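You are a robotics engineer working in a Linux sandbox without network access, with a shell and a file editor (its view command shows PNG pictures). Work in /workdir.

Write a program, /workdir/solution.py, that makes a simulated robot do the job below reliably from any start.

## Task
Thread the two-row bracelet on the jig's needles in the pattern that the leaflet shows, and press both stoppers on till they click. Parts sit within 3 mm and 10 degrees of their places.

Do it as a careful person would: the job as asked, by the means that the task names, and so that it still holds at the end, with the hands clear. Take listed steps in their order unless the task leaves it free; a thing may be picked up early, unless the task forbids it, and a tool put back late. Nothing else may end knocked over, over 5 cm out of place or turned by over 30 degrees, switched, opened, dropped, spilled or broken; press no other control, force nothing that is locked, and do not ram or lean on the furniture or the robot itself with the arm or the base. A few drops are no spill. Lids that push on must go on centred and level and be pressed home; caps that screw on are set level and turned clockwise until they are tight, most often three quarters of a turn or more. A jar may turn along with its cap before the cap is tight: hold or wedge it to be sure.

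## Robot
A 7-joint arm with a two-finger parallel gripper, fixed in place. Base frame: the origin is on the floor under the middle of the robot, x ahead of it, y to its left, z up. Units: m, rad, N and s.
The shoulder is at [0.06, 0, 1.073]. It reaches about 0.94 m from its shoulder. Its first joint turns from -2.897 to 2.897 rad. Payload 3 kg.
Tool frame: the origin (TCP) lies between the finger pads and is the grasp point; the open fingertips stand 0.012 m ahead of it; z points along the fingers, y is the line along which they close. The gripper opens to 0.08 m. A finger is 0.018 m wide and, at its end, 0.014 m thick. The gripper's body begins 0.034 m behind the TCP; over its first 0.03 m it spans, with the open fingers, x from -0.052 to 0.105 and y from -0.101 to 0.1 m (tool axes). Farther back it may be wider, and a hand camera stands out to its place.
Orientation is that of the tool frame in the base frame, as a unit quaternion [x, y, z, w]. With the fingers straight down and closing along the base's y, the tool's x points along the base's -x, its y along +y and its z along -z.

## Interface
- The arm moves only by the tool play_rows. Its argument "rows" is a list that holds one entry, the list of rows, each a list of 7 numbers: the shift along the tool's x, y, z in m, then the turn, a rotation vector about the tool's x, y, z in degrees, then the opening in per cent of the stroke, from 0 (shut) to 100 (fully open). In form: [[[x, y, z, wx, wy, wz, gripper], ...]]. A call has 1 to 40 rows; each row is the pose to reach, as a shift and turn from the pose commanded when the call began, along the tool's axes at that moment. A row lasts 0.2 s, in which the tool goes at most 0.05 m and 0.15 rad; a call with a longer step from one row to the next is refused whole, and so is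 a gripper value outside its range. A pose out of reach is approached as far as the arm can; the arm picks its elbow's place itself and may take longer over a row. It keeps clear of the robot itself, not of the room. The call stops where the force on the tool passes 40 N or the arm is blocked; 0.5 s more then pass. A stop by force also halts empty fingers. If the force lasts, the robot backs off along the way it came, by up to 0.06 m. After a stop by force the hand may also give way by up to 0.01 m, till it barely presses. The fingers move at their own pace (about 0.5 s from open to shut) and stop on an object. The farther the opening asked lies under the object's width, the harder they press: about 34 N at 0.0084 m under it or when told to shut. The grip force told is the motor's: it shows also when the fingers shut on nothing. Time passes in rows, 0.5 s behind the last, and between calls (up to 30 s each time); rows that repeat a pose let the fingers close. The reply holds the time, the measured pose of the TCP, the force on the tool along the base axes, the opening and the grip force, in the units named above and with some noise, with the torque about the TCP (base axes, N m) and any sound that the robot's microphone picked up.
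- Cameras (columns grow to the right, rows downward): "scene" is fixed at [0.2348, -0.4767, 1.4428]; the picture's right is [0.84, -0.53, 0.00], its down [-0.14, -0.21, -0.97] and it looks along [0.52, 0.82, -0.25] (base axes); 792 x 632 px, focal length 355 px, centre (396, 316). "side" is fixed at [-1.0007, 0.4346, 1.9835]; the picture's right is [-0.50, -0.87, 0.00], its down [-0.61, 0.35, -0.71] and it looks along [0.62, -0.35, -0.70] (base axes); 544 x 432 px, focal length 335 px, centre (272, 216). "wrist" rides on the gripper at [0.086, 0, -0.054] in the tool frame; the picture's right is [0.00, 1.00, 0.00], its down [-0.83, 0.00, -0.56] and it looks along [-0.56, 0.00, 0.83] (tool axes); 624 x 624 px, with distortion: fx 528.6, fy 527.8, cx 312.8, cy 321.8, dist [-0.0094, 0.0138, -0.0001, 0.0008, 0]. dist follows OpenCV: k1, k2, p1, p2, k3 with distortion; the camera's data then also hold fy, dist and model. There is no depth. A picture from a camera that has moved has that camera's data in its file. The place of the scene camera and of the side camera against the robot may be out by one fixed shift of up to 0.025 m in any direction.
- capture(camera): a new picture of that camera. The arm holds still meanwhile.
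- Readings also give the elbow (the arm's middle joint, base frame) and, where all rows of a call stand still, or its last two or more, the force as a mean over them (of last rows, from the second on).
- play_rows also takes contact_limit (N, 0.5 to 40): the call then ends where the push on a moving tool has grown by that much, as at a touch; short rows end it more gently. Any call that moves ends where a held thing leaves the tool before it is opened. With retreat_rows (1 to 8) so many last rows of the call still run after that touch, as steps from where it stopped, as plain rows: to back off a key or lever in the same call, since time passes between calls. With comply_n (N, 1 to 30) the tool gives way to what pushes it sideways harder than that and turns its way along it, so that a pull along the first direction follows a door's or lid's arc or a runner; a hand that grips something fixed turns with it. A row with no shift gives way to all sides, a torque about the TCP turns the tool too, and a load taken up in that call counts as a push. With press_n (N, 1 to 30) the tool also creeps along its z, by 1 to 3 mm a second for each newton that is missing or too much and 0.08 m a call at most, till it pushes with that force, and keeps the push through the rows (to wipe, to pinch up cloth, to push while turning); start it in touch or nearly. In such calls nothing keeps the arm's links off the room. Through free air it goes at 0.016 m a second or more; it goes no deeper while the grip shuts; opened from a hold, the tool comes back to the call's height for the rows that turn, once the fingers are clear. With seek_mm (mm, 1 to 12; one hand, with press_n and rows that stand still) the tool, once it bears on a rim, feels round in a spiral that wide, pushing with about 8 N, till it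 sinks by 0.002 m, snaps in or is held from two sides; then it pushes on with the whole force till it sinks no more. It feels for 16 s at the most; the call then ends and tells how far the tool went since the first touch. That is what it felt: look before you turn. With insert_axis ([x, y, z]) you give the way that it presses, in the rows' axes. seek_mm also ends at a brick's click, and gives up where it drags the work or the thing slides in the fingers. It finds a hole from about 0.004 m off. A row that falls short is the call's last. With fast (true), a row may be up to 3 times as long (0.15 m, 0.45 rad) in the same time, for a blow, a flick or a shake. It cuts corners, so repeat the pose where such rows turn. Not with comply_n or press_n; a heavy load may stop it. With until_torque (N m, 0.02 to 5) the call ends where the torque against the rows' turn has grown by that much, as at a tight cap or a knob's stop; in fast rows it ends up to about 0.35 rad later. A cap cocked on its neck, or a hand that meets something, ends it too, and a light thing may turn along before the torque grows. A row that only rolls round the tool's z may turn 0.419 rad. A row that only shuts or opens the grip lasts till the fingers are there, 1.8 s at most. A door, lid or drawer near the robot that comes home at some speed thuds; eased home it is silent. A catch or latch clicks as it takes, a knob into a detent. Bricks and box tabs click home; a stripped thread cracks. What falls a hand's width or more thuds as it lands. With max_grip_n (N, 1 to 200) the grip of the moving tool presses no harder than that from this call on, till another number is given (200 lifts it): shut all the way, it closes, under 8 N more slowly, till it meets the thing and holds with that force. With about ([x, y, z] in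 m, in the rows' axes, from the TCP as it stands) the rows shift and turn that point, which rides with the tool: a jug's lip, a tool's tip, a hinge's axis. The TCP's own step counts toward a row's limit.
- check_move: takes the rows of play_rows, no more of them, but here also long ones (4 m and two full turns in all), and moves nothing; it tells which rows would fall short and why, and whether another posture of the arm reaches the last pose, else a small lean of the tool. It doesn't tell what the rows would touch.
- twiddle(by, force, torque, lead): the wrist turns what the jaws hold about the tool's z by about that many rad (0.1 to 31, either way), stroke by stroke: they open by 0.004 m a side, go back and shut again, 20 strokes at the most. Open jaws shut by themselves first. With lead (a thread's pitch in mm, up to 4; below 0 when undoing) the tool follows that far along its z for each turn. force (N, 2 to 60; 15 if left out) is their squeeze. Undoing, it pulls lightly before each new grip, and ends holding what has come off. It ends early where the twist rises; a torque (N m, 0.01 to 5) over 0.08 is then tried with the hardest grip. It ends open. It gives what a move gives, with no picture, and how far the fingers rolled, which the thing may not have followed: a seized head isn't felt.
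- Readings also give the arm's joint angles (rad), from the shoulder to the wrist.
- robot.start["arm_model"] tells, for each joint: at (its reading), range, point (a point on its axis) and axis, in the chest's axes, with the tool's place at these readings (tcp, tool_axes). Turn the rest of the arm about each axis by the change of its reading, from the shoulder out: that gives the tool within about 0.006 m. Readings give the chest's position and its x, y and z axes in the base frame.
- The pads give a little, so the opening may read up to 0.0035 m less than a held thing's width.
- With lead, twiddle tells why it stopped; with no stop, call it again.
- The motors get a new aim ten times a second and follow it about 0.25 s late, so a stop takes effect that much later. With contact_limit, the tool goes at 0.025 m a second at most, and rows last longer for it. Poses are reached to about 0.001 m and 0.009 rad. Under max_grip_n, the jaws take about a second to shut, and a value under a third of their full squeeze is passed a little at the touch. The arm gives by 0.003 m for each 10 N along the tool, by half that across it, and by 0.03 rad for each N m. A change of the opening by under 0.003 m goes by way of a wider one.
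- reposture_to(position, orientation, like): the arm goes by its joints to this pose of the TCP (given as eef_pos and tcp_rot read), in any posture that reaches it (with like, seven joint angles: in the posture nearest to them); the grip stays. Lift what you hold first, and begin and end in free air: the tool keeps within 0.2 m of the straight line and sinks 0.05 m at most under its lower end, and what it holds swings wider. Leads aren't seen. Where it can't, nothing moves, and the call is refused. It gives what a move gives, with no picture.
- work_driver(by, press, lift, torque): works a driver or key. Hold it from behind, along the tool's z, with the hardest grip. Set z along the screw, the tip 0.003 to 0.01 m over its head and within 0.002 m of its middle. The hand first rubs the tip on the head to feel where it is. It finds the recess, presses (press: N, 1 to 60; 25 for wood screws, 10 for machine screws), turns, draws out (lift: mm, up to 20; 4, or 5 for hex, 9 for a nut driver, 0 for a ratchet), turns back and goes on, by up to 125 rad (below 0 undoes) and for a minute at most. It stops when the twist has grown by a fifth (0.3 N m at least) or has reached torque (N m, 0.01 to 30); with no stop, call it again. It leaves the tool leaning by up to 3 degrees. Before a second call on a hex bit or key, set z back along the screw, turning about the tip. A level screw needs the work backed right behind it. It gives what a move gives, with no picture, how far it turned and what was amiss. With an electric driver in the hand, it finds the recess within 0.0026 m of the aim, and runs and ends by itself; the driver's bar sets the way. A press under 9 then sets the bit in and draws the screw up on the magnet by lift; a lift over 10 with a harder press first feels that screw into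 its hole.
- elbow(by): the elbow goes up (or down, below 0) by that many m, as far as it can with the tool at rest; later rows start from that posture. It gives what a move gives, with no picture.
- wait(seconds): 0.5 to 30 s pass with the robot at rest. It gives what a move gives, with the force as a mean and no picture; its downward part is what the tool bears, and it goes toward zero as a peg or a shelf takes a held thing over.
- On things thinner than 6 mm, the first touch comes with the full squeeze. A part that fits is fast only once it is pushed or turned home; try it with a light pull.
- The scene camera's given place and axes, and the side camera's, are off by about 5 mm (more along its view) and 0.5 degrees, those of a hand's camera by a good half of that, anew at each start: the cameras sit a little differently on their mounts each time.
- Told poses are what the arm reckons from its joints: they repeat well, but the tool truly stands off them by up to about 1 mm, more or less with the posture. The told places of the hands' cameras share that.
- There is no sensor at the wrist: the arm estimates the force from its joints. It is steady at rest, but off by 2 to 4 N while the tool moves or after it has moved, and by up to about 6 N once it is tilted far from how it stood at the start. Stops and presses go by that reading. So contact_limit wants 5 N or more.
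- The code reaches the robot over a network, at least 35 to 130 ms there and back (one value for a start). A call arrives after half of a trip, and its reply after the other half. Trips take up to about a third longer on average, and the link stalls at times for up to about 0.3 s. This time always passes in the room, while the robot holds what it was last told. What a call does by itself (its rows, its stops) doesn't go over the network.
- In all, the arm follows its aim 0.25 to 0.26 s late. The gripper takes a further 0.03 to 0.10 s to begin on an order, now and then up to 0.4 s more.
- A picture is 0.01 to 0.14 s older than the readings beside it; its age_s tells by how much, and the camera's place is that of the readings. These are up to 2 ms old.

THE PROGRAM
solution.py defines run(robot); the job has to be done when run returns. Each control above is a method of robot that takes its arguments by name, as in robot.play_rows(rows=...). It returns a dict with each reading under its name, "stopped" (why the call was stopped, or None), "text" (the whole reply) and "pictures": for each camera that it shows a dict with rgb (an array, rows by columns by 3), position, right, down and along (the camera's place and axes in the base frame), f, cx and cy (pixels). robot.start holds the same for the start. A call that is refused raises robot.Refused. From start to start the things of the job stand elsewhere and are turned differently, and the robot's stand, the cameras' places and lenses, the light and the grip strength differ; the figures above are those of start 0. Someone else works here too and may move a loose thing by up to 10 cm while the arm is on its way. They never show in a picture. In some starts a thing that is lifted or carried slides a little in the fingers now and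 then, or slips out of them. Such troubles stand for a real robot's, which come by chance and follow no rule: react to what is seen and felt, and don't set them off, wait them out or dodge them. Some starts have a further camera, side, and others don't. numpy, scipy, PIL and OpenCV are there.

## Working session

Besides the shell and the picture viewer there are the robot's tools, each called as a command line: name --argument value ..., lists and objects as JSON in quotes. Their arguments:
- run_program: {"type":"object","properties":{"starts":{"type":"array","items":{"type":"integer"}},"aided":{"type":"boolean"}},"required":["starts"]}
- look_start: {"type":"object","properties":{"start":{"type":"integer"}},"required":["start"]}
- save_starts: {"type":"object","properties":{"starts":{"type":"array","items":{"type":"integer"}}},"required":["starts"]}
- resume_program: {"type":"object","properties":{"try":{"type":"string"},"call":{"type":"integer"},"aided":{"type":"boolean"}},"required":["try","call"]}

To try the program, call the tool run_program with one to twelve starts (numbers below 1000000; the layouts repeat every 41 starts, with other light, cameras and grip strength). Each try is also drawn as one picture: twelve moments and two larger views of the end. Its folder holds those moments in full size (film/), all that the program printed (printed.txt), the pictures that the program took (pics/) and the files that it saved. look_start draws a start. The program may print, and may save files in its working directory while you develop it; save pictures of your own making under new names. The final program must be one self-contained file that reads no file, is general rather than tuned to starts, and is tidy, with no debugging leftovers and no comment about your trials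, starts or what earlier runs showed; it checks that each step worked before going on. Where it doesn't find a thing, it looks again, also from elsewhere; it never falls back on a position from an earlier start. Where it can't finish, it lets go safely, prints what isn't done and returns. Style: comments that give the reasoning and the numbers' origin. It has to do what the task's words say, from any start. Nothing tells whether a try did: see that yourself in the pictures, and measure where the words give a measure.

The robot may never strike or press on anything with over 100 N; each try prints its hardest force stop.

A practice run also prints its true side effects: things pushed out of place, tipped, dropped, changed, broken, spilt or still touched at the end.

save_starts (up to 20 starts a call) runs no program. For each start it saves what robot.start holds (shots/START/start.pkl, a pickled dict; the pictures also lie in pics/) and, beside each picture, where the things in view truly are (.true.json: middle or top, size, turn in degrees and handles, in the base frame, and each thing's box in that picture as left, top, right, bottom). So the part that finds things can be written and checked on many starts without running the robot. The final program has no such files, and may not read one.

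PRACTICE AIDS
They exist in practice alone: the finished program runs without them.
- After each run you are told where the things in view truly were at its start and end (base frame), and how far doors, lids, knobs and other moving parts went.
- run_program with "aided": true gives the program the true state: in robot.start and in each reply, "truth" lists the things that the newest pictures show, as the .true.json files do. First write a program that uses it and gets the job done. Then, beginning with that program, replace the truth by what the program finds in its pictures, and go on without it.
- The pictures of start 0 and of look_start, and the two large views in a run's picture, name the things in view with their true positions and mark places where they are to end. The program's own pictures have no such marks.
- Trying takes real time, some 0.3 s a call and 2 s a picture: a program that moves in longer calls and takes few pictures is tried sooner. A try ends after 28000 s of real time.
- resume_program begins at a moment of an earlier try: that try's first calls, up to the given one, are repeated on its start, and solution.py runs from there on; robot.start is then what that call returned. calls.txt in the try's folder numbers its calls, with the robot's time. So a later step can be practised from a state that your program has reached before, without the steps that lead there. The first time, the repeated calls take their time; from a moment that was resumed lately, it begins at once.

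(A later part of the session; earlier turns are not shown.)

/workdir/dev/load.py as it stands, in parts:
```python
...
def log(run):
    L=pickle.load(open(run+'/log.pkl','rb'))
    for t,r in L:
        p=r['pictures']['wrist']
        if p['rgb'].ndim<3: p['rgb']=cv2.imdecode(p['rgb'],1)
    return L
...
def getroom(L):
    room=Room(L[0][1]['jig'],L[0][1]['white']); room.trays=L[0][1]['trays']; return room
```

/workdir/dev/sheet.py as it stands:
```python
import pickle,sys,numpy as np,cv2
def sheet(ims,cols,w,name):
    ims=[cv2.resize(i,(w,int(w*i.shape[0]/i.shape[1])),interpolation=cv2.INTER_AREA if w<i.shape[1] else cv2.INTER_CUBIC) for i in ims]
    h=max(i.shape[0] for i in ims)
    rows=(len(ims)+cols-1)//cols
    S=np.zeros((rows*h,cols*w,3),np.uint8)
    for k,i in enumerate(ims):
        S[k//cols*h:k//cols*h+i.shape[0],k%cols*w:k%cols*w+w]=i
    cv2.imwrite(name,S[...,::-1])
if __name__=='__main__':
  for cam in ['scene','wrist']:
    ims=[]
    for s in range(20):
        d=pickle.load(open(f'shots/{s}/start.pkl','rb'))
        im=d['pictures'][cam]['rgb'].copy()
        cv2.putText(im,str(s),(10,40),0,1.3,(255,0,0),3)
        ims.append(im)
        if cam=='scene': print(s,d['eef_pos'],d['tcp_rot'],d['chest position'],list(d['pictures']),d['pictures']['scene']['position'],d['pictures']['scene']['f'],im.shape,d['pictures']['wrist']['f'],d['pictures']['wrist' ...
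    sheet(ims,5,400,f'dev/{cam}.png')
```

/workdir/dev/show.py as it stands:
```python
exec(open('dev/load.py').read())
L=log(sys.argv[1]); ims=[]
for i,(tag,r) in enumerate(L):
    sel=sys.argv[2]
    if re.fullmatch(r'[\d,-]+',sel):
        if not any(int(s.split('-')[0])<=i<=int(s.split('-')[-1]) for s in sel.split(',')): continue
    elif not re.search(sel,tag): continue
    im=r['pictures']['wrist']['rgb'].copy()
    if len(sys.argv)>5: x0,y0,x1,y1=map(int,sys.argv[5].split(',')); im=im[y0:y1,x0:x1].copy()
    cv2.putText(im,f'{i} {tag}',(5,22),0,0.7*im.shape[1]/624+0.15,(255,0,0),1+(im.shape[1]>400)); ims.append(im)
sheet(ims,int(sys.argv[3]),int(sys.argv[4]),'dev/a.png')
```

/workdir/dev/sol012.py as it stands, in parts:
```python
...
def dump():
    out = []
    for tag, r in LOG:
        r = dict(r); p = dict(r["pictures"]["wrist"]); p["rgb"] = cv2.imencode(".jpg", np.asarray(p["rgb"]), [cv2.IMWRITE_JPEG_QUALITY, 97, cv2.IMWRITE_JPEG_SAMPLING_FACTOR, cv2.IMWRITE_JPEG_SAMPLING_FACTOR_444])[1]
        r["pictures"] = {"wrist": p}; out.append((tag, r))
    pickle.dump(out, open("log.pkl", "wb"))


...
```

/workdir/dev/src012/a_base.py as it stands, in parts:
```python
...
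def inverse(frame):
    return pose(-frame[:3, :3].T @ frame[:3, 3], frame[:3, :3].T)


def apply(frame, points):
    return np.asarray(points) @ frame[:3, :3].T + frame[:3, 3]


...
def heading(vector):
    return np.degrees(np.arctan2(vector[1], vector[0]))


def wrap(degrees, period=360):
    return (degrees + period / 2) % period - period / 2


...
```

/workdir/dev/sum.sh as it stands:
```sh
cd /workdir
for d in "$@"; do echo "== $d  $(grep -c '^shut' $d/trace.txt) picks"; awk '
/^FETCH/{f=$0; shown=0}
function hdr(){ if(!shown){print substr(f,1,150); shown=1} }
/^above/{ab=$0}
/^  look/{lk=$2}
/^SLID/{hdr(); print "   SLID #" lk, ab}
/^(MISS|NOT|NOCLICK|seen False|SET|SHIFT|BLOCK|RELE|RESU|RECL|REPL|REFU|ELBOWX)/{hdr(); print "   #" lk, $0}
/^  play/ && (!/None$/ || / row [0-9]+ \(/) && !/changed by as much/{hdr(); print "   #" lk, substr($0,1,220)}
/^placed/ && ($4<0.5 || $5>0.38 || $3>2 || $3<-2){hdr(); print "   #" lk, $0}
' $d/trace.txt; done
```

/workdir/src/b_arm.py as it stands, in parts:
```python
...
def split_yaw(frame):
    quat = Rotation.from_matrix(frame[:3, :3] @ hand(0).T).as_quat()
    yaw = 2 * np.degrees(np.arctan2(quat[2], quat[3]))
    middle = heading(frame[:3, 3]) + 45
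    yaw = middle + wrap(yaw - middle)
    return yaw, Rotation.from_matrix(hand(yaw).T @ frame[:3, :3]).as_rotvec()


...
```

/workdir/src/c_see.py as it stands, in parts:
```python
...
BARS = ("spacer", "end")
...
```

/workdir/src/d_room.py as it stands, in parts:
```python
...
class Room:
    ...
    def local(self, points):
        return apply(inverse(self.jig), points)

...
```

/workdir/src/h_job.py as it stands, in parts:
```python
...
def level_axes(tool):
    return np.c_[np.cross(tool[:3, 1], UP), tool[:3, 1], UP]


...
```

```bash
cd /workdir && sh dev/sum.sh runs/018_*
```

```text
== runs/018_start0  20 picks
FETCH spacer [-51.97 -93.62   4.  ] yaw=-47 pitch=0 skew=0 w=39 aside=0.0 lift=0 slack=6.0 gap=21.6 body=29 reach=156 cost=1.7
   #92 SHIFT cream [158.27 315.81   7.43] [-27.5  -47.63   0.  ]
FETCH teal [ 88.76 292.13  11.43] yaw=90 pitch=8 skew=0 w=17 aside=4.5 lift=0 slack=6.0 gap=4.2 body=27 reach=19 cost=2.3
   #104 SHIFT end [  74.48 -184.32    9.  ] [-25.98 -15.     0.  ]
== runs/018_start11  20 picks
FETCH spacer [ -83.42 -263.68    8.  ] yaw=74 pitch=0 skew=6 w=39 aside=-3.0 lift=0 slack=6.0 gap=4.9 body=29 reach=25 cost=2.7
   #48 seen False [ -82.15 -265.46    8.  ] 0.89 0.96 True
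FETCH spacer [  21.08 -429.35    4.  ] yaw=-153 pitch=0 skew=-30 w=12 aside=9.0 lift=0 slack=4.0 gap=1.8 body=32 reach=81 cost=6.4
   #92 MISS 0.0 0.5
   #93 MISS 0.0 0.6
== runs/018_start13  20 picks
== runs/018_start15  15 picks
FETCH teal [157.27 258.13   7.43] yaw=90 pitch=0 skew=0 w=17 aside=0.0 lift=0 slack=6.0 gap=957.7 body=23 reach=42 cost=0.5
   #60 MISS 0.0 -0.9
   #61 MISS 0.0 -0.8
   #62 MISS 1.3 -0.9
FETCH orange [-169.11   55.89    7.43] yaw=-45 pitch=16 skew=0 w=17 aside=0.0 lift=0 slack=6.0 gap=954.0 body=31 reach=24 cost=1.6
   #84 placed orange 0.2 0.81 0.44
FETCH spacer [-67.74  -0.51   4.  ] yaw=-98 pitch=-16 skew=0 w=39 aside=3.0 lift=0 slack=6.0 gap=10.7 body=17 reach=34 cost=5.0
   #93 MISS 0.0 0.0
   #94 MISS 0.0 -0.2
   #95 MISS 1.3 0.0
   #96 MISS -1.3 0.1
   #98 placed spacer 0.3 0.22 0.87
   #99 placed spacer 0.9 0.03 0.86
   #100 placed spacer -1.4 0.06 0.83
   #100 NOT PLACED
   #100 RESURVEY spacer
   #105 RESURVEY spacer
   #110 RESURVEY spacer
   #115 RESURVEY spacer
   #120 RESURVEY spacer
== runs/018_start19  20 picks
FETCH cream [163.91 330.56   7.43] yaw=-65 pitch=-8 skew=0 w=17 aside=0.0 lift=0 slack=6.0 gap=20.4 body=22 reach=24 cost=1.1
   SLID #87 above [ 0.45 -0.    1.87] 0.0
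   #88 SHIFT spacer [  52.08 -366.74    8.  ] [-25.98  15.     0.  ]
== runs/018_start3  20 picks
FETCH cream [-82.69  51.83   7.43] yaw=-100 pitch=0 skew=0 w=17 aside=0.0 lift=0 slack=6.0 gap=14.2 body=24 reach=94 cost=0.5
   #86 SHIFT spacer [-55.65 -19.64   4.  ] [-47.63 -27.5    0.  ]
== runs/018_start7  20 picks
FETCH cream [-48.11 353.51  11.42] yaw=0 pitch=0 skew=0 w=17 aside=0.0 lift=0 slack=6.0 gap=23.9 body=40 reach=148 cost=0.0
   #30 seen False [-48.04 353.13  11.42] 0.96 0.97 True
== runs/018_start9  20 picks
FETCH spacer [-148.8  -230.03    4.  ] yaw=-91 pitch=0 skew=0 w=12 aside=0.0 lift=0 slack=6.0 gap=43.4 body=28 reach=19 cost=0.7
   #50 seen False [-148.68 -231.59    4.  ] 0.93 0.89 True
FETCH spacer [ 161.7 -365.2    4. ] yaw=-149 pitch=-16 skew=20 w=12 aside=6.8 lift=0 slack=6.0 gap=31.8 body=16 reach=57 cost=5.2
   #80 SHIFT orange [15.3  74.16  7.43] [-47.63  27.5    0.  ]
FETCH cream [-159.73  -45.95    7.43] yaw=0 pitch=0 skew=0 w=17 aside=0.0 lift=0 slack=6.0 gap=16.9 body=37 reach=28 cost=0.0
   #92 RESURVEY spacer
   #97 RESURVEY spacer
FETCH stopper [  57.61 -394.01   11.  ] yaw=0 pitch=8 skew=0 w=14 aside=1.5 lift=0 slack=4.0 gap=2.1 body=25 reach=98 cost=3.4
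   #129 BLOCK 1.4
   SLID #131 above [ 1.46 -0.   -0.76] 0.0
```

```bash
cd /workdir && awk '/^FETCH spacer \[-67/{p=1} p{print substr($0,1,200)} /NOT PLACED/{if(p) exit}' runs/018_start15/trace.txt; python dev/show.py runs/018_start15 90-100 4 400
```

```text
FETCH spacer [-67.74  -0.51   4.  ] yaw=-98 pitch=-16 skew=0 w=39 aside=3.0 lift=0 slack=6.0 gap=10.7 body=17 reach=34 cost=5.0
  play 7 [435.6 -70.4 827. ] [-0.1  0.2 -0.1] [-1.6, -1.6, 1.7] 0.0507 391.3   None
  look 90 spacer_look70
seen True [-69.72   1.24   4.  ] 0.9 0.84 True
plan yaw=-98 pitch=-16 skew=0 w=39 aside=3.0 lift=0 slack=6.0 gap=12.8 body=19 reach=32 cost=4.6
  play 2 [433.6 -68.7 777. ] [ 0.4 -0.2  0.1] [-0.2, -0.3, 0.7] 0.0507 392.9   None
  look 91 spacer_look20
seen True [-70.68   1.39   4.  ] 0.87 0.63 True
plan yaw=-99 pitch=-16 skew=0 w=39 aside=3.0 lift=0 slack=6.0 gap=13.0 body=20 reach=31 cost=4.5
  play 1 [432.7 -68.5 775. ] [-0.4 -0.1  0.5] [-0.5, -0.8, 0.9] 0.0507 394.2   None
  play 4 [432.7 -68.5 757. ] [-0.1 -0.3  0.7] [0.6, -1.5, 1.1] 0.0507 395.6   None
  play 1 [432.7 -68.5 757. ] [-0.  -0.3  0.6] [0.3, -1.3, 1.1] 0.0378 397.0   None
  look 92 spacer_shut
shut [ 4.51  0.34 10.55] moved [-1.08  0.47 -0.  ] 0.91 0.6
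  play 8 [505.  -70.6 935.6] [ 0.2  0.1 -1. ] [-0.4, -1.3, -0.1] 0.0378 399.3   None
  look 93 spacer_above
above [-0.41  0.    0.26] 0.7
  play 1 [505.  -70.6 930.6] [-0.1 -1.   0.6] [-1.5, -0.8, 1.1] 0.0378 400.2   None
  play 8 [505.  -70.6 902.6] [ -7.1  -1.2 -23.9] [-0.7, -0.2, 1.4] 0.0378 401.3   stopped in row 3: the force on the tool changed by as much as was asked; the commanded pose now lies on the row's line
MISS 0.0 0.0
  play 1 [505.  -70.6 935.6] [ 0.5  0.4 -0.2] [0.3, -1.0, -0.2] 0.0378 402.1   None
  look 94 spacer_above
above [-0.54 -0.    0.32] 1.0
  play 1 [505.  -70.6 930.6] [ 0.1 -0.7  0.2] [-0.4, -1.4, 0.9] 0.0378 403.0   None
  play 8 [505.  -70.6 902.6] [ -6.8  -1.1 -24.2] [-0.6, -1.8, 1.1] 0.0378 404.1   stopped in row 3: the force on the tool changed by as much as was asked; the commanded pose now lies on the row's line
MISS 0.0 -0.2
  play 1 [505.  -70.6 935.6] [0.1 1.  0.1] [-0.5, -2.0, -0.8] 0.0378 404.8   None
  look 95 spacer_above
above [-0.47  0.    0.23] 1.4
  play 1 [506.3 -70.6 930.6] [-0.3 -0.2 -0.1] [-0.8, -2.2, 0.5] 0.0378 405.7   None
  play 8 [506.3 -70.6 902.6] [ -6.8  -0.6 -24. ] [-1.4, -1.3, 0.3] 0.0378 406.8   stopped in row 3: the force on the tool changed by as much as was asked; the commanded pose now lies on the row's line
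MISS 1.3 0.0
  play 1 [506.3 -70.6 935.6] [-0.1 -0.2  0.1] [-1.5, -0.9, -0.1] 0.0378 407.6   None
  look 96 spacer_above
above [-0.33 -0.    0.09] 2.0
  play 1 [503.7 -70.6 930.6] [ 0.1  0.2 -0.6] [-0.6, -1.8, -0.5] 0.0378 408.4   None
  play 8 [503.7 -70.6 902.6] [ -7.1   0.1 -23.9] [0.1, -1.7, -0.4] 0.0378 409.7   stopped in row 3: the force on the tool changed by as much as was asked; the commanded pose now lies on the row's line
MISS -1.3 0.1
  play 1 [503.7 -70.6 935.6] [ 0.9 -0.1 -0. ] [-0.2, -0.6, -1.2] 0.0378 410.4   None
  look 97 spacer_above
above [-0.41  0.    0.14] 2.2
  play 1 [507.6 -70.6 930.6] [ 0.2 -0.3 -1. ] [-0.7, 0.0, 0.2] 0.0378 411.3   None
  play 8 [507.6 -70.6 902.6] [-1.2 -0.3 -0.8] [2.8, -0.4, -0.1] 0.0378 413.5   None
  play 1 [507.6 -70.6 902.6] [-0.5 -0.1 -0.2] [-0.8, 0.2, -0.2] 0.0476 414.4 thud  None
  play 2 [507.6 -70.6 956.2] [-0.5  0.2 -0.6] [-2.4, -0.8, 0.2] 0.0476 415.4   None
  play 3 [472.8 -70.1 973.9] [-0.  -0.3 -0.6] [-0.1, -0.6, 0.4] 0.0798 416.8   None
  look 98 spacer_front
placed spacer 0.3 0.22 0.87
  play 7 [501.3 -71.6 978.3] [-0.6  0.8  0.2] [-0.7, -1.2, 1.3] 0.0798 418.9   None
  look 99 spacer_front
placed spacer 0.9 0.03 0.86
  play 11 [493.1 -64.2 977.7] [-0.1 -1.   0.2] [-0.4, -1.9, 0.7] 0.0798 421.8   None
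  look 100 spacer_front
placed spacer -1.4 0.06 0.83
NOT PLACED
```

View /workdir/dev/a.png

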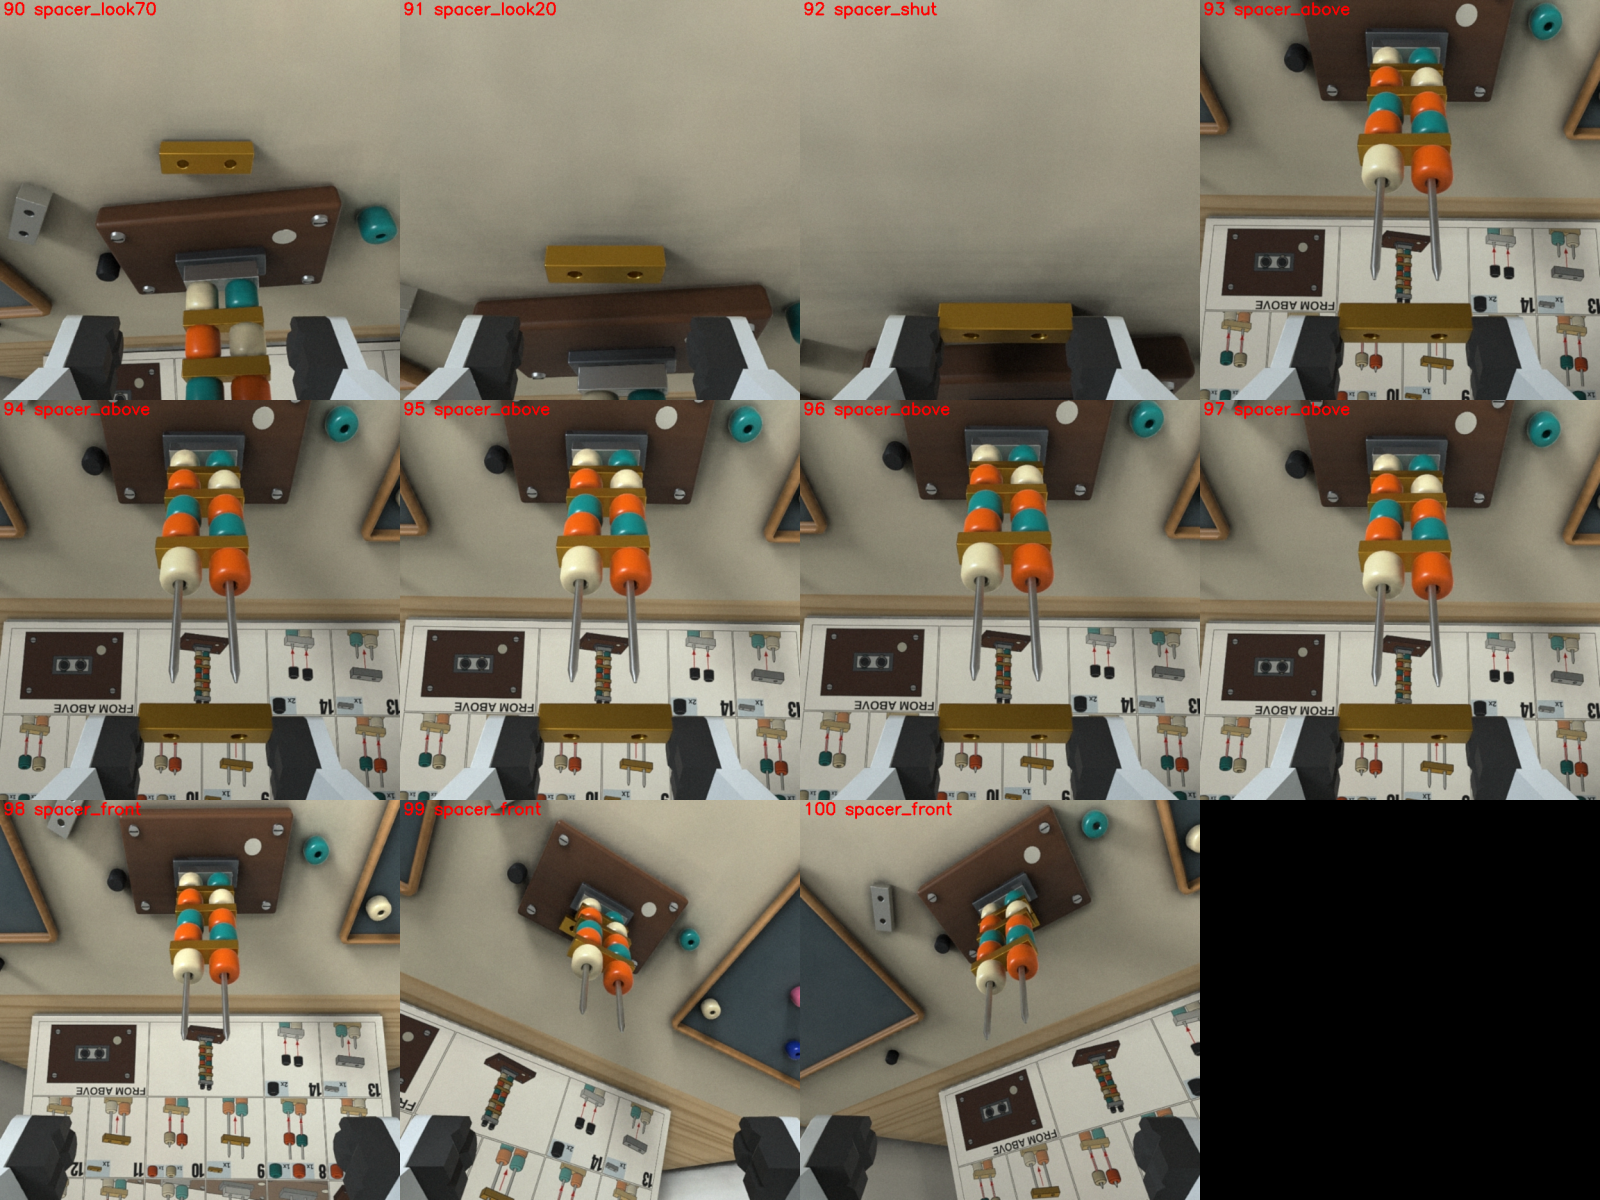

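```bash
cd /workdir && cat > dev/t.py <<'E'
exec(open('dev/load.py').read())
L=log('runs/018_start15'); room=getroom(L)
print(room.jig)
for i in range(90,98):
    tag,r=L[i]
    T=r.get('truth'); T=T['things'] if isinstance(T,dict) else T
    if i==90: print(T[0].keys()); print([ (t['name'] if 'name' in t else t) for t in T])
    for t in T:
        if 'spacer' in str(t.get('name','')) or 'jig' in str(t.get('name','')) or 'needle' in str(t.get('name','')):
            c=np.array(t['centre'])
            if np.linalg.norm(c-r['aim'][:3,3])<0.08 or i==93: print(i,tag,t['name'],c,'in tool',apply(inverse(r['aim']),c)*1e3,'jig',room.local(c)*1e3,{k:v for k,v in t.items() if k not in('name','centre','box')})
    if 'held' in r: print('   held',r['held'][:3,3]*1e3, Rotation.from_matrix(r['held'][:3,:3]).as_euler('xyz',degrees=True), 'jig', room.local(apply(r['aim'],r['held'][:3,3]))*1e3)
E
python dev/t.py
```

```text
[[ 1.    0.01  0.    0.5 ]
 [-0.01  1.    0.   -0.07]
 [ 0.    0.    1.    0.74]
 [ 0.    0.    0.    1.  ]]
dict_keys(['name', 'centre', 'size', 'yaw', 'tilt', 'foot_top_z'])
['end bar', 'teal barrel bead', 'cream barrel bead', 'spacer bar', 'cream barrel bead', 'orange barrel bead', 'spacer bar', 'orange barrel bead', 'teal barrel bead', 'teal barrel bead', 'orange barrel bead', 'spacer bar', 'orange barrel bead', 'cream barrel bead', 'spacer bar', 'cream barrel bead']
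90 spacer_look70 spacer bar [ 0.5  -0.07  0.79] in tool [-53.45   8.79  55.4 ] jig [-0.6  -0.68 47.77] {'size': [0.039, 0.012, 0.008], 'yaw': 90.0, 'tilt': 0, 'foot_top_z': [0.785, 0.793]}
90 spacer_look70 spacer bar [ 0.5  -0.07  0.81] in tool [-59.64   9.85  33.25] jig [-0.6   0.32 70.77] {'size': [0.039, 0.012, 0.008], 'yaw': 91.0, 'tilt': 0, 'foot_top_z': [0.808, 0.816]}
90 spacer_look70 spacer bar [ 0.5  -0.07  0.85] in tool [-70.1    7.97  -2.24] jig [ -0.59  -1.68 107.77] {'size': [0.039, 0.012, 0.008], 'yaw': -89.0, 'tilt': 0, 'foot_top_z': [0.845, 0.853]}
91 spacer_look20 spacer bar [ 0.5  -0.07  0.79] in tool [-69.89   7.85   7.3 ] jig [-0.6  -0.68 47.77] {'size': [0.039, 0.012, 0.008], 'yaw': 90.0, 'tilt': 0, 'foot_top_z': [0.785, 0.793]}
91 spacer_look20 spacer bar [ 0.5  -0.07  0.81] in tool [-76.08   8.89 -14.85] jig [-0.6   0.32 70.77] {'size': [0.039, 0.012, 0.008], 'yaw': 91.0, 'tilt': 0, 'foot_top_z': [0.808, 0.816]}
91 spacer_look20 spacer bar [ 0.43 -0.07  0.74] in tool [ 7.3  -1.07 32.02] jig [-68.6   -0.06   2.77] {'size': [0.039, 0.012, 0.008], 'yaw': -98.0, 'tilt': 0, 'foot_top_z': [0.74, 0.748]}
92 spacer_shut spacer bar [ 0.5  -0.07  0.79] in tool [-75.55   8.75 -11.73] jig [-0.6  -0.68 47.77] {'size': [0.039, 0.012, 0.008], 'yaw': 90.0, 'tilt': 0, 'foot_top_z': [0.785, 0.793]}
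92 spacer_shut spacer bar [ 0.43 -0.07  0.74] in tool [ 1.63 -1.13 12.67] jig [-68.6   -0.06   2.77] {'size': [0.039, 0.012, 0.008], 'yaw': -98.0, 'tilt': 0, 'foot_top_z': [0.74, 0.748]}
   held [ 4.51  0.34 10.55] [-163.74    0.11   90.43] jig [-71.69   1.92   4.  ]
93 spacer_above spacer bar [ 0.5  -0.07  0.79] in tool [ 43.42   0.01 140.85] jig [-0.6  -0.68 47.77] {'size': [0.039, 0.012, 0.008], 'yaw': 90.0, 'tilt': 0, 'foot_top_z': [0.785, 0.793]}
93 spacer_above spacer bar [ 0.5  -0.07  0.81] in tool [ 36.94   0.9  118.78] jig [-0.6   0.32 70.77] {'size': [0.039, 0.012, 0.008], 'yaw': 91.0, 'tilt': 0, 'foot_top_z': [0.808, 0.816]}
93 spacer_above spacer bar [ 0.51 -0.07  0.92] in tool [ 1.57 -0.62 12.44] jig [  3.4   -0.66 182.77] {'size': [0.039, 0.012, 0.008], 'yaw': -89.0, 'tilt': 0, 'foot_top_z': [0.92, 0.928]}
93 spacer_above spacer bar [ 0.5  -0.07  0.85] in tool [26.52 -1.27 83.28] jig [ -0.59  -1.68 107.77] {'size': [0.039, 0.012, 0.008], 'yaw': -89.0, 'tilt': 0, 'foot_top_z': [0.845, 0.853]}
   held [ 4.51  0.34 10.55] [-163.74    0.11   90.43] jig [  0.04   0.28 183.75]
94 spacer_above spacer bar [ 0.51 -0.07  0.92] in tool [ 2.32 -0.89 12.66] jig [  2.4   -0.66 181.77] {'size': [0.039, 0.012, 0.008], 'yaw': -89.0, 'tilt': 1, 'foot_top_z': [0.919, 0.927]}
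   held [ 4.51  0.34 10.55] [-163.74    0.11   90.43] jig [ -0.3    0.54 183.2 ]
95 spacer_above spacer bar [ 0.51 -0.07  0.92] in tool [ 1.4  -0.38 12.78] jig [  3.4    0.34 181.77] {'size': [0.039, 0.012, 0.008], 'yaw': -89.0, 'tilt': 1, 'foot_top_z': [0.919, 0.927]}
   held [ 4.51  0.34 10.55] [-163.74    0.11   90.43] jig [ -0.22   1.05 183.05]
96 spacer_above spacer bar [ 0.51 -0.07  0.92] in tool [ 2.08 -0.35 12.28] jig [  4.4   -0.65 181.77] {'size': [0.039, 0.012, 0.008], 'yaw': -89.0, 'tilt': 1, 'foot_top_z': [0.918, 0.927]}
   held [ 4.51  0.34 10.55] [-163.74    0.11   90.43] jig [  1.57   0.02 182.74]
97 spacer_above spacer bar [ 0.51 -0.07  0.92] in tool [ 1.48 -0.1  12.08] jig [  1.4   -0.67 181.77] {'size': [0.039, 0.012, 0.008], 'yaw': -89.0, 'tilt': 2, 'foot_top_z': [0.918, 0.927]}
   held [ 4.51  0.34 10.55] [-163.74    0.11   90.43] jig [ -1.93  -0.25 182.43]
```

```bash
cd /workdir && python - <<'E'
import json
for c in ['scene','wrist']:
    T=json.load(open(f'shots/15/pics/000_{c}.true.json'))
    print(T.keys())
    for t in T['things']:
        if 'bead' not in t['name'] and 'bar' not in t['name']: print(t)
E
ls shots | tr '\n' ' '; ls runs/018_start15; head -c 1500 runs/018_start15/printed.txt; nproc
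```

```text
dict_keys(['time_s', 'things'])
dict_keys(['time_s', 'things'])
0 1 10 11 12 13 14 15 16 17 18 19 2 20 21 22 23 24 25 26 27 3 4 5 6 7 8 9 calls.txt
film
film.png
log.pkl
pics
printed.txt
solution.py
trace.txt
Not done: no spacer could be picked up
2
```

```bash
cd /workdir && python - <<'E'
import json,collections
for c in ['scene','wrist']:
    T=json.load(open(f'shots/15/pics/000_{c}.true.json'))
    print(collections.Counter(t['name'] for t in T['things']))
    print(T['things'][0])
E
cat > dev/t.py <<'E'
exec(open('dev/load.py').read())
import os
rows=[]
for run in sorted(glob.glob('runs/018_*')):
    L=log(run); room=getroom(L)
    def things(r):
        T=r.get('truth') or []; return T['things'] if isinstance(T,dict) else T
    # true needle middle: mean of all threaded parts
    pts=[]
    for tag,r in L:
        for t in things(r):
            c=room.local(np.array(t['centre']))
            if abs(c[0])<0.004 and abs(c[1])<0.014 and 0.018<c[2]<0.165 and 'front' in tag:
                pts.append((t['name'],round(t['centre'][2],3),c[0],c[1]-(0 if 'bar' in t['name'] else np.sign(c[1])*0.01),c[2]))
    pts=np.array([p[2:] for p in set(pts)])
    mid=pts[:,:2].mean(0); 
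    print(run,'jig z err',round((room.jig[2,3]-0.74)*1e3,2),'needle mid',mid*1e3,'sd',pts[:,:2].std(0)*1e3,len(pts),'fix',L[-1][1]['fix'][:3,3]*1e3,Rotation.from_matrix(L[-1][1]['fix'][:3,:3]).as_rotvec(degrees=True))
    for i,(tag,r) in enumerate(L):
        if not tag.endswith('_shut') or not L[i+1][0].endswith('above'): continue
        kind=tag.split('_')[0]; ra=L[i+1][1]; tool=ra['aim']; held=ra['held']
        est=apply(tool,held[:3,3]); T=things(ra)
        t=min(T,key=lambda t:np.linalg.norm(np.array(t['centre'])-est)); c=np.array(t['centre'])
        if np.linalg.norm(c-est)>0.008: continue
        y=0 if kind in BARS else np.sign(room.local(est)[1])*0.01
        needle=apply(room.jig,[mid[0],mid[1]+y,0]); ax=level_axes(tool)
        err=(c-needle)@ax
        pitch=np.degrees(np.arcsin(np.clip(tool[2,0],-1,1)))
        rows.append(dict(run=run,i=i,kind=kind,err=err[:2],zerr=c[2]-est[2],pitch=pitch,yaw=wrap(split_yaw(tool)[0]-heading(room.jig[:3,0])),held=held,at=apply(r['aim'],held[:3,3])))
pickle.dump(rows,open('dev/rows.pkl','wb'))
for run in sorted({r['run'] for r in rows}):
    print(run)
    print('  '+' | '.join(f"{r['kind'][:2]} p{r['pitch']:.0f} y{r['yaw']:.0f} {r['err'][0]*1e3:.1f},{r['err'][1]*1e3:.1f},{r['zerr']*1e3:.1f}" for r in rows if r['run']==run))
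E
python dev/t.py
```

```text
Counter({'cream barrel bead': 4, 'spacer bar': 4, 'orange barrel bead': 4, 'teal barrel bead': 3, 'end bar': 1})
{'name': 'end bar', 'centre': [0.362, -0.179, 0.745], 'size': [0.039, 0.014, 0.01], 'yaw': 101.0, 'tilt': 0, 'foot_top_z': [0.74, 0.75], 'box': [341, 436, 367, 455]}
Counter({'cream barrel bead': 4, 'spacer bar': 4, 'orange barrel bead': 4, 'teal barrel bead': 3, 'end bar': 1})
{'name': 'end bar', 'centre': [0.362, -0.179, 0.745], 'size': [0.039, 0.014, 0.01], 'yaw': 101.0, 'tilt': 0, 'foot_top_z': [0.74, 0.75]}
runs/018_start0 jig z err 0.48 needle mid [0.44 0.15] sd [0.49 8.11] 22 fix [ 2.11 -0.47  4.52] [ 0.09 -0.23  0.03]
runs/018_start11 jig z err 0.46 needle mid [-0.68 -0.58] sd [0.37 7.92] 20 fix [-0.96 -2.18 -9.07] [-0.32  0.43 -0.52]
runs/018_start13 jig z err 0.23 needle mid [-0.73  0.01] sd [0.39 8.39] 26 fix [-1.83  0.18  5.29] [-0.38 -0.18  0.17]
runs/018_start15 jig z err 1.23 needle mid [-0.52 -1.04] sd [0.24 8.13] 14 fix [-0.75 -3.53  1.11] [-0.1  -0.28  0.08]
runs/018_start19 jig z err 0.55 needle mid [0.48 0.69] sd [0.54 8.01] 21 fix [-0.96 -0.62 -7.07] [-0.05  0.4  -0.37]
runs/018_start3 jig z err 0.35 needle mid [0.62 0.16] sd [0.56 8.11] 23 fix [ 1.49 -1.37  2.56] [-0.17 -0.36 -0.25]
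runs/018_start7 jig z err 0.03 needle mid [-0.41 -0.39] sd [0.48 8.17] 24 fix [-0.9  -1.31  6.12] [ 0.18 -0.16  0.36]
runs/018_start9 jig z err -0.52 needle mid [-0.27  0.86] sd [0.49 7.95] 17 fix [0.59 0.14 4.69] [-0.17  0.08  0.38]
runs/018_start0
  te p-0 y90 -0.8,0.3,-0.6 | cr p-0 y90 1.5,1.2,-0.1 | sp p-0 y90 0.7,0.5,-0.7 | cr p0 y90 -0.1,1.2,-0.0 | or p-0 y90 0.1,-0.7,-0.3 | sp p-0 y90 0.0,-2.3,0.1 | or p0 y90 2.0,-0.8,-0.3 | te p0 y90 -1.3,-0.2,-0.2 | te p-0 y90 -0.8,-0.6,0.0 | or p-0 y90 0.8,-0.0,0.0 | sp p-0 y90 0.0,-1.1,-0.6 | or p0 y90 -0.8,0.4,0.2 | cr p24 y90 -1.3,-1.4,-0.5 | sp p0 y0 0.1,1.0,-0.9 | cr p-16 y90 -0.1,1.5,-0.3 | te p8 y90 0.1,2.0,-0.2 | en p-0 y91 -0.7,1.4,0.2
runs/018_start11
  cr p-0 y90 -0.2,-1.8,0.1 | sp p0 y90 -0.2,-0.1,0.3 | cr p-0 y90 0.8,-0.1,-0.6 | or p-0 y90 -0.2,-1.8,-0.4 | sp p0 y90 -0.2,-0.1,-0.4 | or p-0 y90 -0.2,-1.3,-0.2 | te p-0 y90 -0.2,-0.4,0.0 | te p-16 y90 -2.2,-0.3,-0.2 | or p-8 y90 -0.2,0.5,-0.1 | sp p-0 y-0 1.1,-1.3,-0.6 | or p-16 y90 -1.2,-0.3,-0.6 | cr p-0 y90 -0.2,-1.0,-0.5 | sp p-1 y90 -2.2,0.6,0.8 | cr p0 y90 0.8,1.1,0.4 | te p-0 y90 -0.2,2.5,-0.5 | en p0 y90 -0.2,-1.8,0.1
runs/018_start13
  en p-0 y90 0.6,1.5,0.2 | te p-0 y90 -0.9,1.8,0.7 | cr p-0 y90 0.7,0.7,0.3 | sp p-0 y90 2.1,-0.1,0.0 | cr p1 y90 1.3,0.6,0.5 | or p0 y90 0.0,0.8,-0.2 | sp p-0 y90 0.6,1.6,-0.4 | or p0 y90 -0.2,2.1,0.4 | te p0 y90 -1.4,2.6,0.3 | te p0 y89 1.3,1.6,0.5 | or p0 y90 -0.7,1.2,0.4 | sp p0 y90 0.7,0.2,-0.9 | or p40 y90 0.6,-1.2,-0.6 | cr p-16 y90 0.1,-0.2,0.7 | sp p-0 y90 1.4,-0.2,-0.9 | cr p16 y90 -0.2,0.2,0.2 | te p-16 y90 -2.8,0.4,0.5 | st p-0 y90 -0.2,-0.0,0.2
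runs/018_start15
  en p-0 y90 3.4,1.0,-2.0 | te p0 y90 1.4,-0.3,-0.5 | cr p0 y90 0.3,2.5,-0.5 | sp p-0 y90 1.4,-1.3,-2.6 | cr p0 y90 1.4,-1.4,-1.1 | or p0 y90 0.4,-2.2,0.1 | sp p0 y1 0.9,1.2,-1.2 | or p-0 y90 0.4,1.0,-0.9 | te p0 y90 3.4,-1.6,-2.4 | or p-8 y90 3.4,-0.8,-1.8 | sp p-0 y90 -0.6,-1.0,-1.7 | or p16 y90 2.4,-0.7,-0.7 | cr p0 y90 -0.7,1.0,-1.4 | sp p-16 y0 3.9,-0.5,-1.0
runs/018_start19
  en p0 y90 1.3,2.9,-1.0 | cr p-0 y90 0.6,0.0,-0.5 | sp p-0 y90 1.3,0.6,-1.2 | cr p-8 y90 0.4,1.8,-0.4 | or p0 y90 -2.2,1.8,0.6 | sp p-0 y90 0.5,1.1,-0.6 | or p0 y90 0.4,-1.2,-0.4 | te p0 y90 -0.1,0.6,-0.7 | te p0 y90 -0.3,0.5,-0.3 | or p-0 y90 -0.8,0.0,0.1 | sp p-0 y0 -0.9,0.4,-0.7 | or p-0 y90 -0.3,2.6,-0.2 | cr p-8 y90 -0.1,-0.1,-2.1 | sp p-0 y90 0.5,-2.0,-0.1 | cr p-0 y90 1.2,1.1,-0.8 | te p-0 y90 -0.1,2.6,0.2
runs/018_start3
  en p0 y90 -0.9,-1.9,-0.7 | cr p-0 y90 -0.9,-0.7,-0.2 | sp p0 y90 -0.9,-1.6,-0.0 | cr p-0 y90 0.1,0.6,0.1 | or p0 y90 -0.9,-0.9,-0.1 | sp p0 y90 0.1,-1.2,0.0 | or p-0 y90 -0.9,-0.6,-0.1 | te p0 y90 0.1,-0.6,0.2 | te p0 y90 0.1,-1.6,-0.6 | or p0 y90 -0.9,-1.3,-0.2 | sp p-8 y90 -0.9,-1.4,0.5 | or p-0 y90 -1.9,-0.9,0.3 | cr p-0 y90 0.1,-1.9,-0.6 | sp p-0 y90 1.1,-0.4,-0.6 | cr p8 y90 0.1,0.9,0.5 | te p-8 y90 -1.9,0.7,0.1
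runs/018_start7
  te p0 y90 -0.2,1.1,0.6 | cr p0 y90 2.2,0.2,0.2 | sp p0 y90 0.7,-2.7,-0.5 | cr p0 y90 -0.9,-0.4,0.5 | or p-0 y90 -0.7,-0.5,-0.3 | sp p-0 y90 0.6,-1.1,0.6 | or p0 y90 -0.9,-0.5,-0.3 | te p0 y90 -0.7,0.8,-0.2 | te p-0 y90 -1.6,0.2,-0.4 | or p-0 y90 -1.4,0.8,-0.1 | sp p-0 y1 0.8,-1.9,0.2 | or p-16 y90 -3.7,1.0,1.0 | cr p0 y90 0.0,-0.7,0.6 | sp p-8 y90 -1.5,-0.0,0.3 | cr p-24 y90 0.5,0.4,-0.3 | te p-16 y90 -0.7,0.7,-0.3 | en p-0 y90 -1.5,-0.7,-0.5
runs/018_start9
  en p0 y90 0.0,2.7,0.7 | te p0 y90 1.4,0.1,0.2 | cr p0 y90 0.9,-2.0,1.1 | sp p0 y90 -0.7,1.9,0.8 | cr p-0 y90 -0.8,1.3,0.6 | or p-0 y90 -1.3,2.3,1.2 | sp p0 y1 1.1,-1.0,0.4 | or p-0 y90 -1.5,0.4,0.9 | te p0 y90 -0.1,0.9,-0.3 | or p-0 y90 -1.3,1.0,0.7 | sp p-16 y90 0.7,3.0,0.8 | or p-0 y90 -0.8,1.4,1.1 | cr p-0 y90 0.1,-0.4,0.9 | sp p-0 y90 0.7,1.1,0.6 | cr p8 y90 -0.8,-0.0,1.0 | te p-8 y90 0.1,2.1,0.4
```

```bash
cd /workdir && sed -i "s/0 if 'bar' in t\['name'\] else/0 if t['name'].endswith('bar') else/; s/err=(c-needle)@ax/err=(c-est-room.jig[:3,:3]@[mid[0],mid[1],0])@ax/" dev/t.py && python dev/t.py && python - <<'E'
import pickle,numpy as np
R=pickle.load(open('/workdir/dev/rows.pkl','rb'))
for name,sel in (('bars',lambda r:r['kind'] in('spacer','end')),('beads',lambda r:r['kind'] not in('spacer','end','stopper')),('p0',lambda r:abs(r['pitch'])<3),('p<0',lambda r:r['pitch']<-3),('p>0',lambda r:r['pitch']>3)):
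    e=np.array([r['err'] for r in R if sel(r)])*1e3; print(name,len(e),e.mean(0).round(2),e.std(0).round(2),abs(e).max(0).round(1))
E
```

```text
runs/018_start0 jig z err 0.48 needle mid [0.44 0.15] sd [0.49 0.47] 22 fix [ 2.11 -0.47  4.52] [ 0.09 -0.23  0.03]
runs/018_start11 jig z err 0.46 needle mid [-0.68 -0.08] sd [0.37 0.46] 20 fix [-0.96 -2.18 -9.07] [-0.32  0.43 -0.52]
runs/018_start13 jig z err 0.23 needle mid [-0.73 -0.75] sd [0.39 0.63] 26 fix [-1.83  0.18  5.29] [-0.38 -0.18  0.17]
runs/018_start15 jig z err 1.23 needle mid [-0.52 -0.32] sd [0.24 0.61] 14 fix [-0.75 -3.53  1.11] [-0.1  -0.28  0.08]
runs/018_start19 jig z err 0.55 needle mid [0.48 0.69] sd [0.54 0.5 ] 21 fix [-0.96 -0.62 -7.07] [-0.05  0.4  -0.37]
runs/018_start3 jig z err 0.35 needle mid [ 0.62 -0.28] sd [0.56 0.5 ] 23 fix [ 1.49 -1.37  2.56] [-0.17 -0.36 -0.25]
runs/018_start7 jig z err 0.03 needle mid [-0.41 -1.22] sd [0.48 0.39] 24 fix [-0.9  -1.31  6.12] [ 0.18 -0.16  0.36]
runs/018_start9 jig z err -0.52 needle mid [-0.27  0.27] sd [0.49 0.42] 17 fix [0.59 0.14 4.69] [-0.17  0.08  0.38]
runs/018_start0
  te p-0 y90 0.3,0.0,-0.6 | cr p-0 y90 0.9,0.4,-0.1 | sp p-0 y90 0.7,0.3,-0.7 | cr p0 y90 0.4,-0.1,-0.0 | or p-0 y90 0.5,-0.2,-0.3 | sp p-0 y90 0.4,0.2,0.1 | or p0 y90 0.5,0.2,-0.3 | te p0 y90 -0.5,0.1,-0.2 | te p-0 y90 0.1,-0.3,0.0 | or p-0 y90 0.1,-0.6,0.0 | sp p-0 y90 0.5,0.3,-0.6 | or p0 y90 -0.8,-0.6,0.2 | cr p24 y90 0.4,-0.1,-0.5 | sp p0 y0 -0.1,-0.3,-0.9 | cr p-16 y90 -0.6,-0.3,-0.3 | te p8 y90 0.1,-0.3,-0.2 | en p-0 y91 -0.0,-0.5,0.2
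runs/018_start11
  cr p-0 y90 0.6,-0.4,0.1 | sp p0 y90 0.0,-0.0,0.3 | cr p-0 y90 0.2,-0.2,-0.6 | or p-0 y90 -0.0,-0.3,-0.4 | sp p0 y90 0.3,-0.4,-0.4 | or p-0 y90 -0.5,-0.2,-0.2 | te p-0 y90 -0.1,-0.7,0.0 | te p-16 y90 -2.4,-0.4,-0.2 | or p-8 y90 -0.1,-0.2,-0.1 | sp p-0 y-0 -0.2,-0.2,-0.6 | or p-16 y90 -0.8,-0.1,-0.6 | cr p-0 y90 0.1,-0.2,-0.5 | sp p-1 y90 -2.7,0.1,0.8 | cr p0 y90 0.8,-0.0,0.4 | te p-0 y90 0.0,0.4,-0.5 | en p0 y90 -0.1,0.1,0.1
runs/018_start13
  en p-0 y90 1.4,0.4,0.2 | te p-0 y90 -0.1,0.1,0.7 | cr p-0 y90 1.9,0.3,0.3 | sp p-0 y90 1.5,0.3,0.0 | cr p1 y90 1.2,-0.3,0.5 | or p0 y90 0.8,0.3,-0.2 | sp p-0 y90 1.3,0.5,-0.4 | or p0 y90 0.5,0.6,0.4 | te p0 y90 -0.6,0.4,0.3 | te p0 y89 0.9,-0.2,0.5 | or p0 y90 0.6,0.9,0.4 | sp p0 y90 1.0,-0.0,-0.9 | or p40 y90 1.6,-0.4,-0.6 | cr p-16 y90 0.5,-0.1,0.7 | sp p-0 y90 2.0,-0.3,-0.9 | cr p16 y90 0.7,0.3,0.2 | te p-16 y90 -1.5,-0.2,0.5 | st p-0 y90 0.9,-0.0,0.2
runs/018_start15
  en p-0 y90 2.2,0.1,-2.0 | te p0 y90 -0.1,0.1,-0.5 | cr p0 y90 -0.8,0.4,-0.5 | sp p-0 y90 1.2,-0.2,-2.6 | cr p0 y90 0.6,-0.1,-1.1 | or p0 y90 -0.7,-0.5,0.1 | sp p0 y1 -0.1,0.6,-1.2 | or p-0 y90 -0.3,-0.4,-0.9 | te p0 y90 2.6,-0.4,-2.4 | or p-8 y90 2.4,0.4,-1.8 | sp p-0 y90 -1.2,0.0,-1.7 | or p16 y90 1.1,-0.1,-0.7 | cr p0 y90 -0.2,0.6,-1.4 | sp p-16 y0 3.9,-0.6,-1.0
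runs/018_start19
  en p0 y90 -0.2,-0.1,-1.0 | cr p-0 y90 0.2,0.5,-0.5 | sp p-0 y90 0.6,0.4,-1.2 | cr p-8 y90 1.1,0.0,-0.4 | or p0 y90 -0.9,0.6,0.6 | sp p-0 y90 0.1,-0.1,-0.6 | or p0 y90 -0.1,-0.4,-0.4 | te p0 y90 -0.2,0.6,-0.7 | te p0 y90 0.0,0.4,-0.3 | or p-0 y90 -0.9,-0.3,0.1 | sp p-0 y0 0.1,-0.1,-0.7 | or p-0 y90 -0.9,0.5,-0.2 | cr p-8 y90 1.0,0.1,-2.1 | sp p-0 y90 0.1,-0.5,-0.1 | cr p-0 y90 0.6,0.4,-0.8 | te p-0 y90 -0.2,0.1,0.2
runs/018_start3
  en p0 y90 0.1,-0.2,-0.7 | cr p-0 y90 0.1,-0.3,-0.2 | sp p0 y90 -0.4,0.3,-0.0 | cr p-0 y90 0.2,0.5,0.1 | or p0 y90 0.3,0.1,-0.1 | sp p0 y90 0.3,-0.2,0.0 | or p-0 y90 -0.6,-0.4,-0.1 | te p0 y90 -0.5,0.6,0.2 | te p0 y90 0.3,-0.3,-0.6 | or p0 y90 0.2,-0.1,-0.2 | sp p-8 y90 -0.7,0.1,0.5 | or p-0 y90 -0.8,0.0,0.3 | cr p-0 y90 0.7,-0.0,-0.6 | sp p-0 y90 0.6,-0.2,-0.6 | cr p8 y90 0.6,0.5,0.5 | te p-8 y90 -1.2,0.2,0.1
runs/018_start7
  te p0 y90 0.3,-0.0,0.6 | cr p0 y90 2.0,-0.1,0.2 | sp p0 y90 0.7,-0.5,-0.5 | cr p0 y90 0.1,-0.6,0.5 | or p-0 y90 1.1,-0.0,-0.3 | sp p-0 y90 0.8,0.0,0.6 | or p0 y90 0.6,-0.1,-0.3 | te p0 y90 0.8,0.2,-0.2 | te p-0 y90 -0.1,0.2,-0.4 | or p-0 y90 -0.4,-0.6,-0.1 | sp p-0 y1 0.5,-0.1,0.2 | or p-16 y90 -2.6,0.2,1.0 | cr p0 y90 0.7,-0.1,0.6 | sp p-8 y90 -1.1,-0.1,0.3 | cr p-24 y90 1.3,-0.9,-0.3 | te p-16 y90 0.1,-0.1,-0.3 | en p-0 y90 0.5,-0.4,-0.5
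runs/018_start9
  en p0 y90 0.2,0.6,0.7 | te p0 y90 1.0,1.2,0.2 | cr p0 y90 0.5,0.2,1.1 | sp p0 y90 0.0,0.9,0.8 | cr p-0 y90 0.8,1.0,0.6 | or p-0 y90 -0.7,0.7,1.2 | sp p0 y1 0.9,0.2,0.4 | or p-0 y90 -0.7,0.3,0.9 | te p0 y90 1.0,0.1,-0.3 | or p-0 y90 -0.2,0.6,0.7 | sp p-16 y90 0.7,0.2,0.8 | or p-0 y90 -0.2,0.6,1.1 | cr p-0 y90 1.2,0.0,0.9 | sp p-0 y90 1.0,0.8,0.6 | cr p8 y90 0.3,0.6,1.0 | te p-8 y90 0.3,1.2,0.4
bars 40 [0.42 0.04] [1.02 0.36] [3.9 0.9]
beads 89 [0.19 0.07] [0.86 0.42] [2.6 1.2]
p0 105 [0.28 0.07] [0.76 0.39] [2.7 1.2]
p<0 18 [ 0.01 -0.04] [1.57 0.43] [3.9 1.2]
p>0 7 [0.69 0.06] [0.48 0.35] [1.6 0.6]
```

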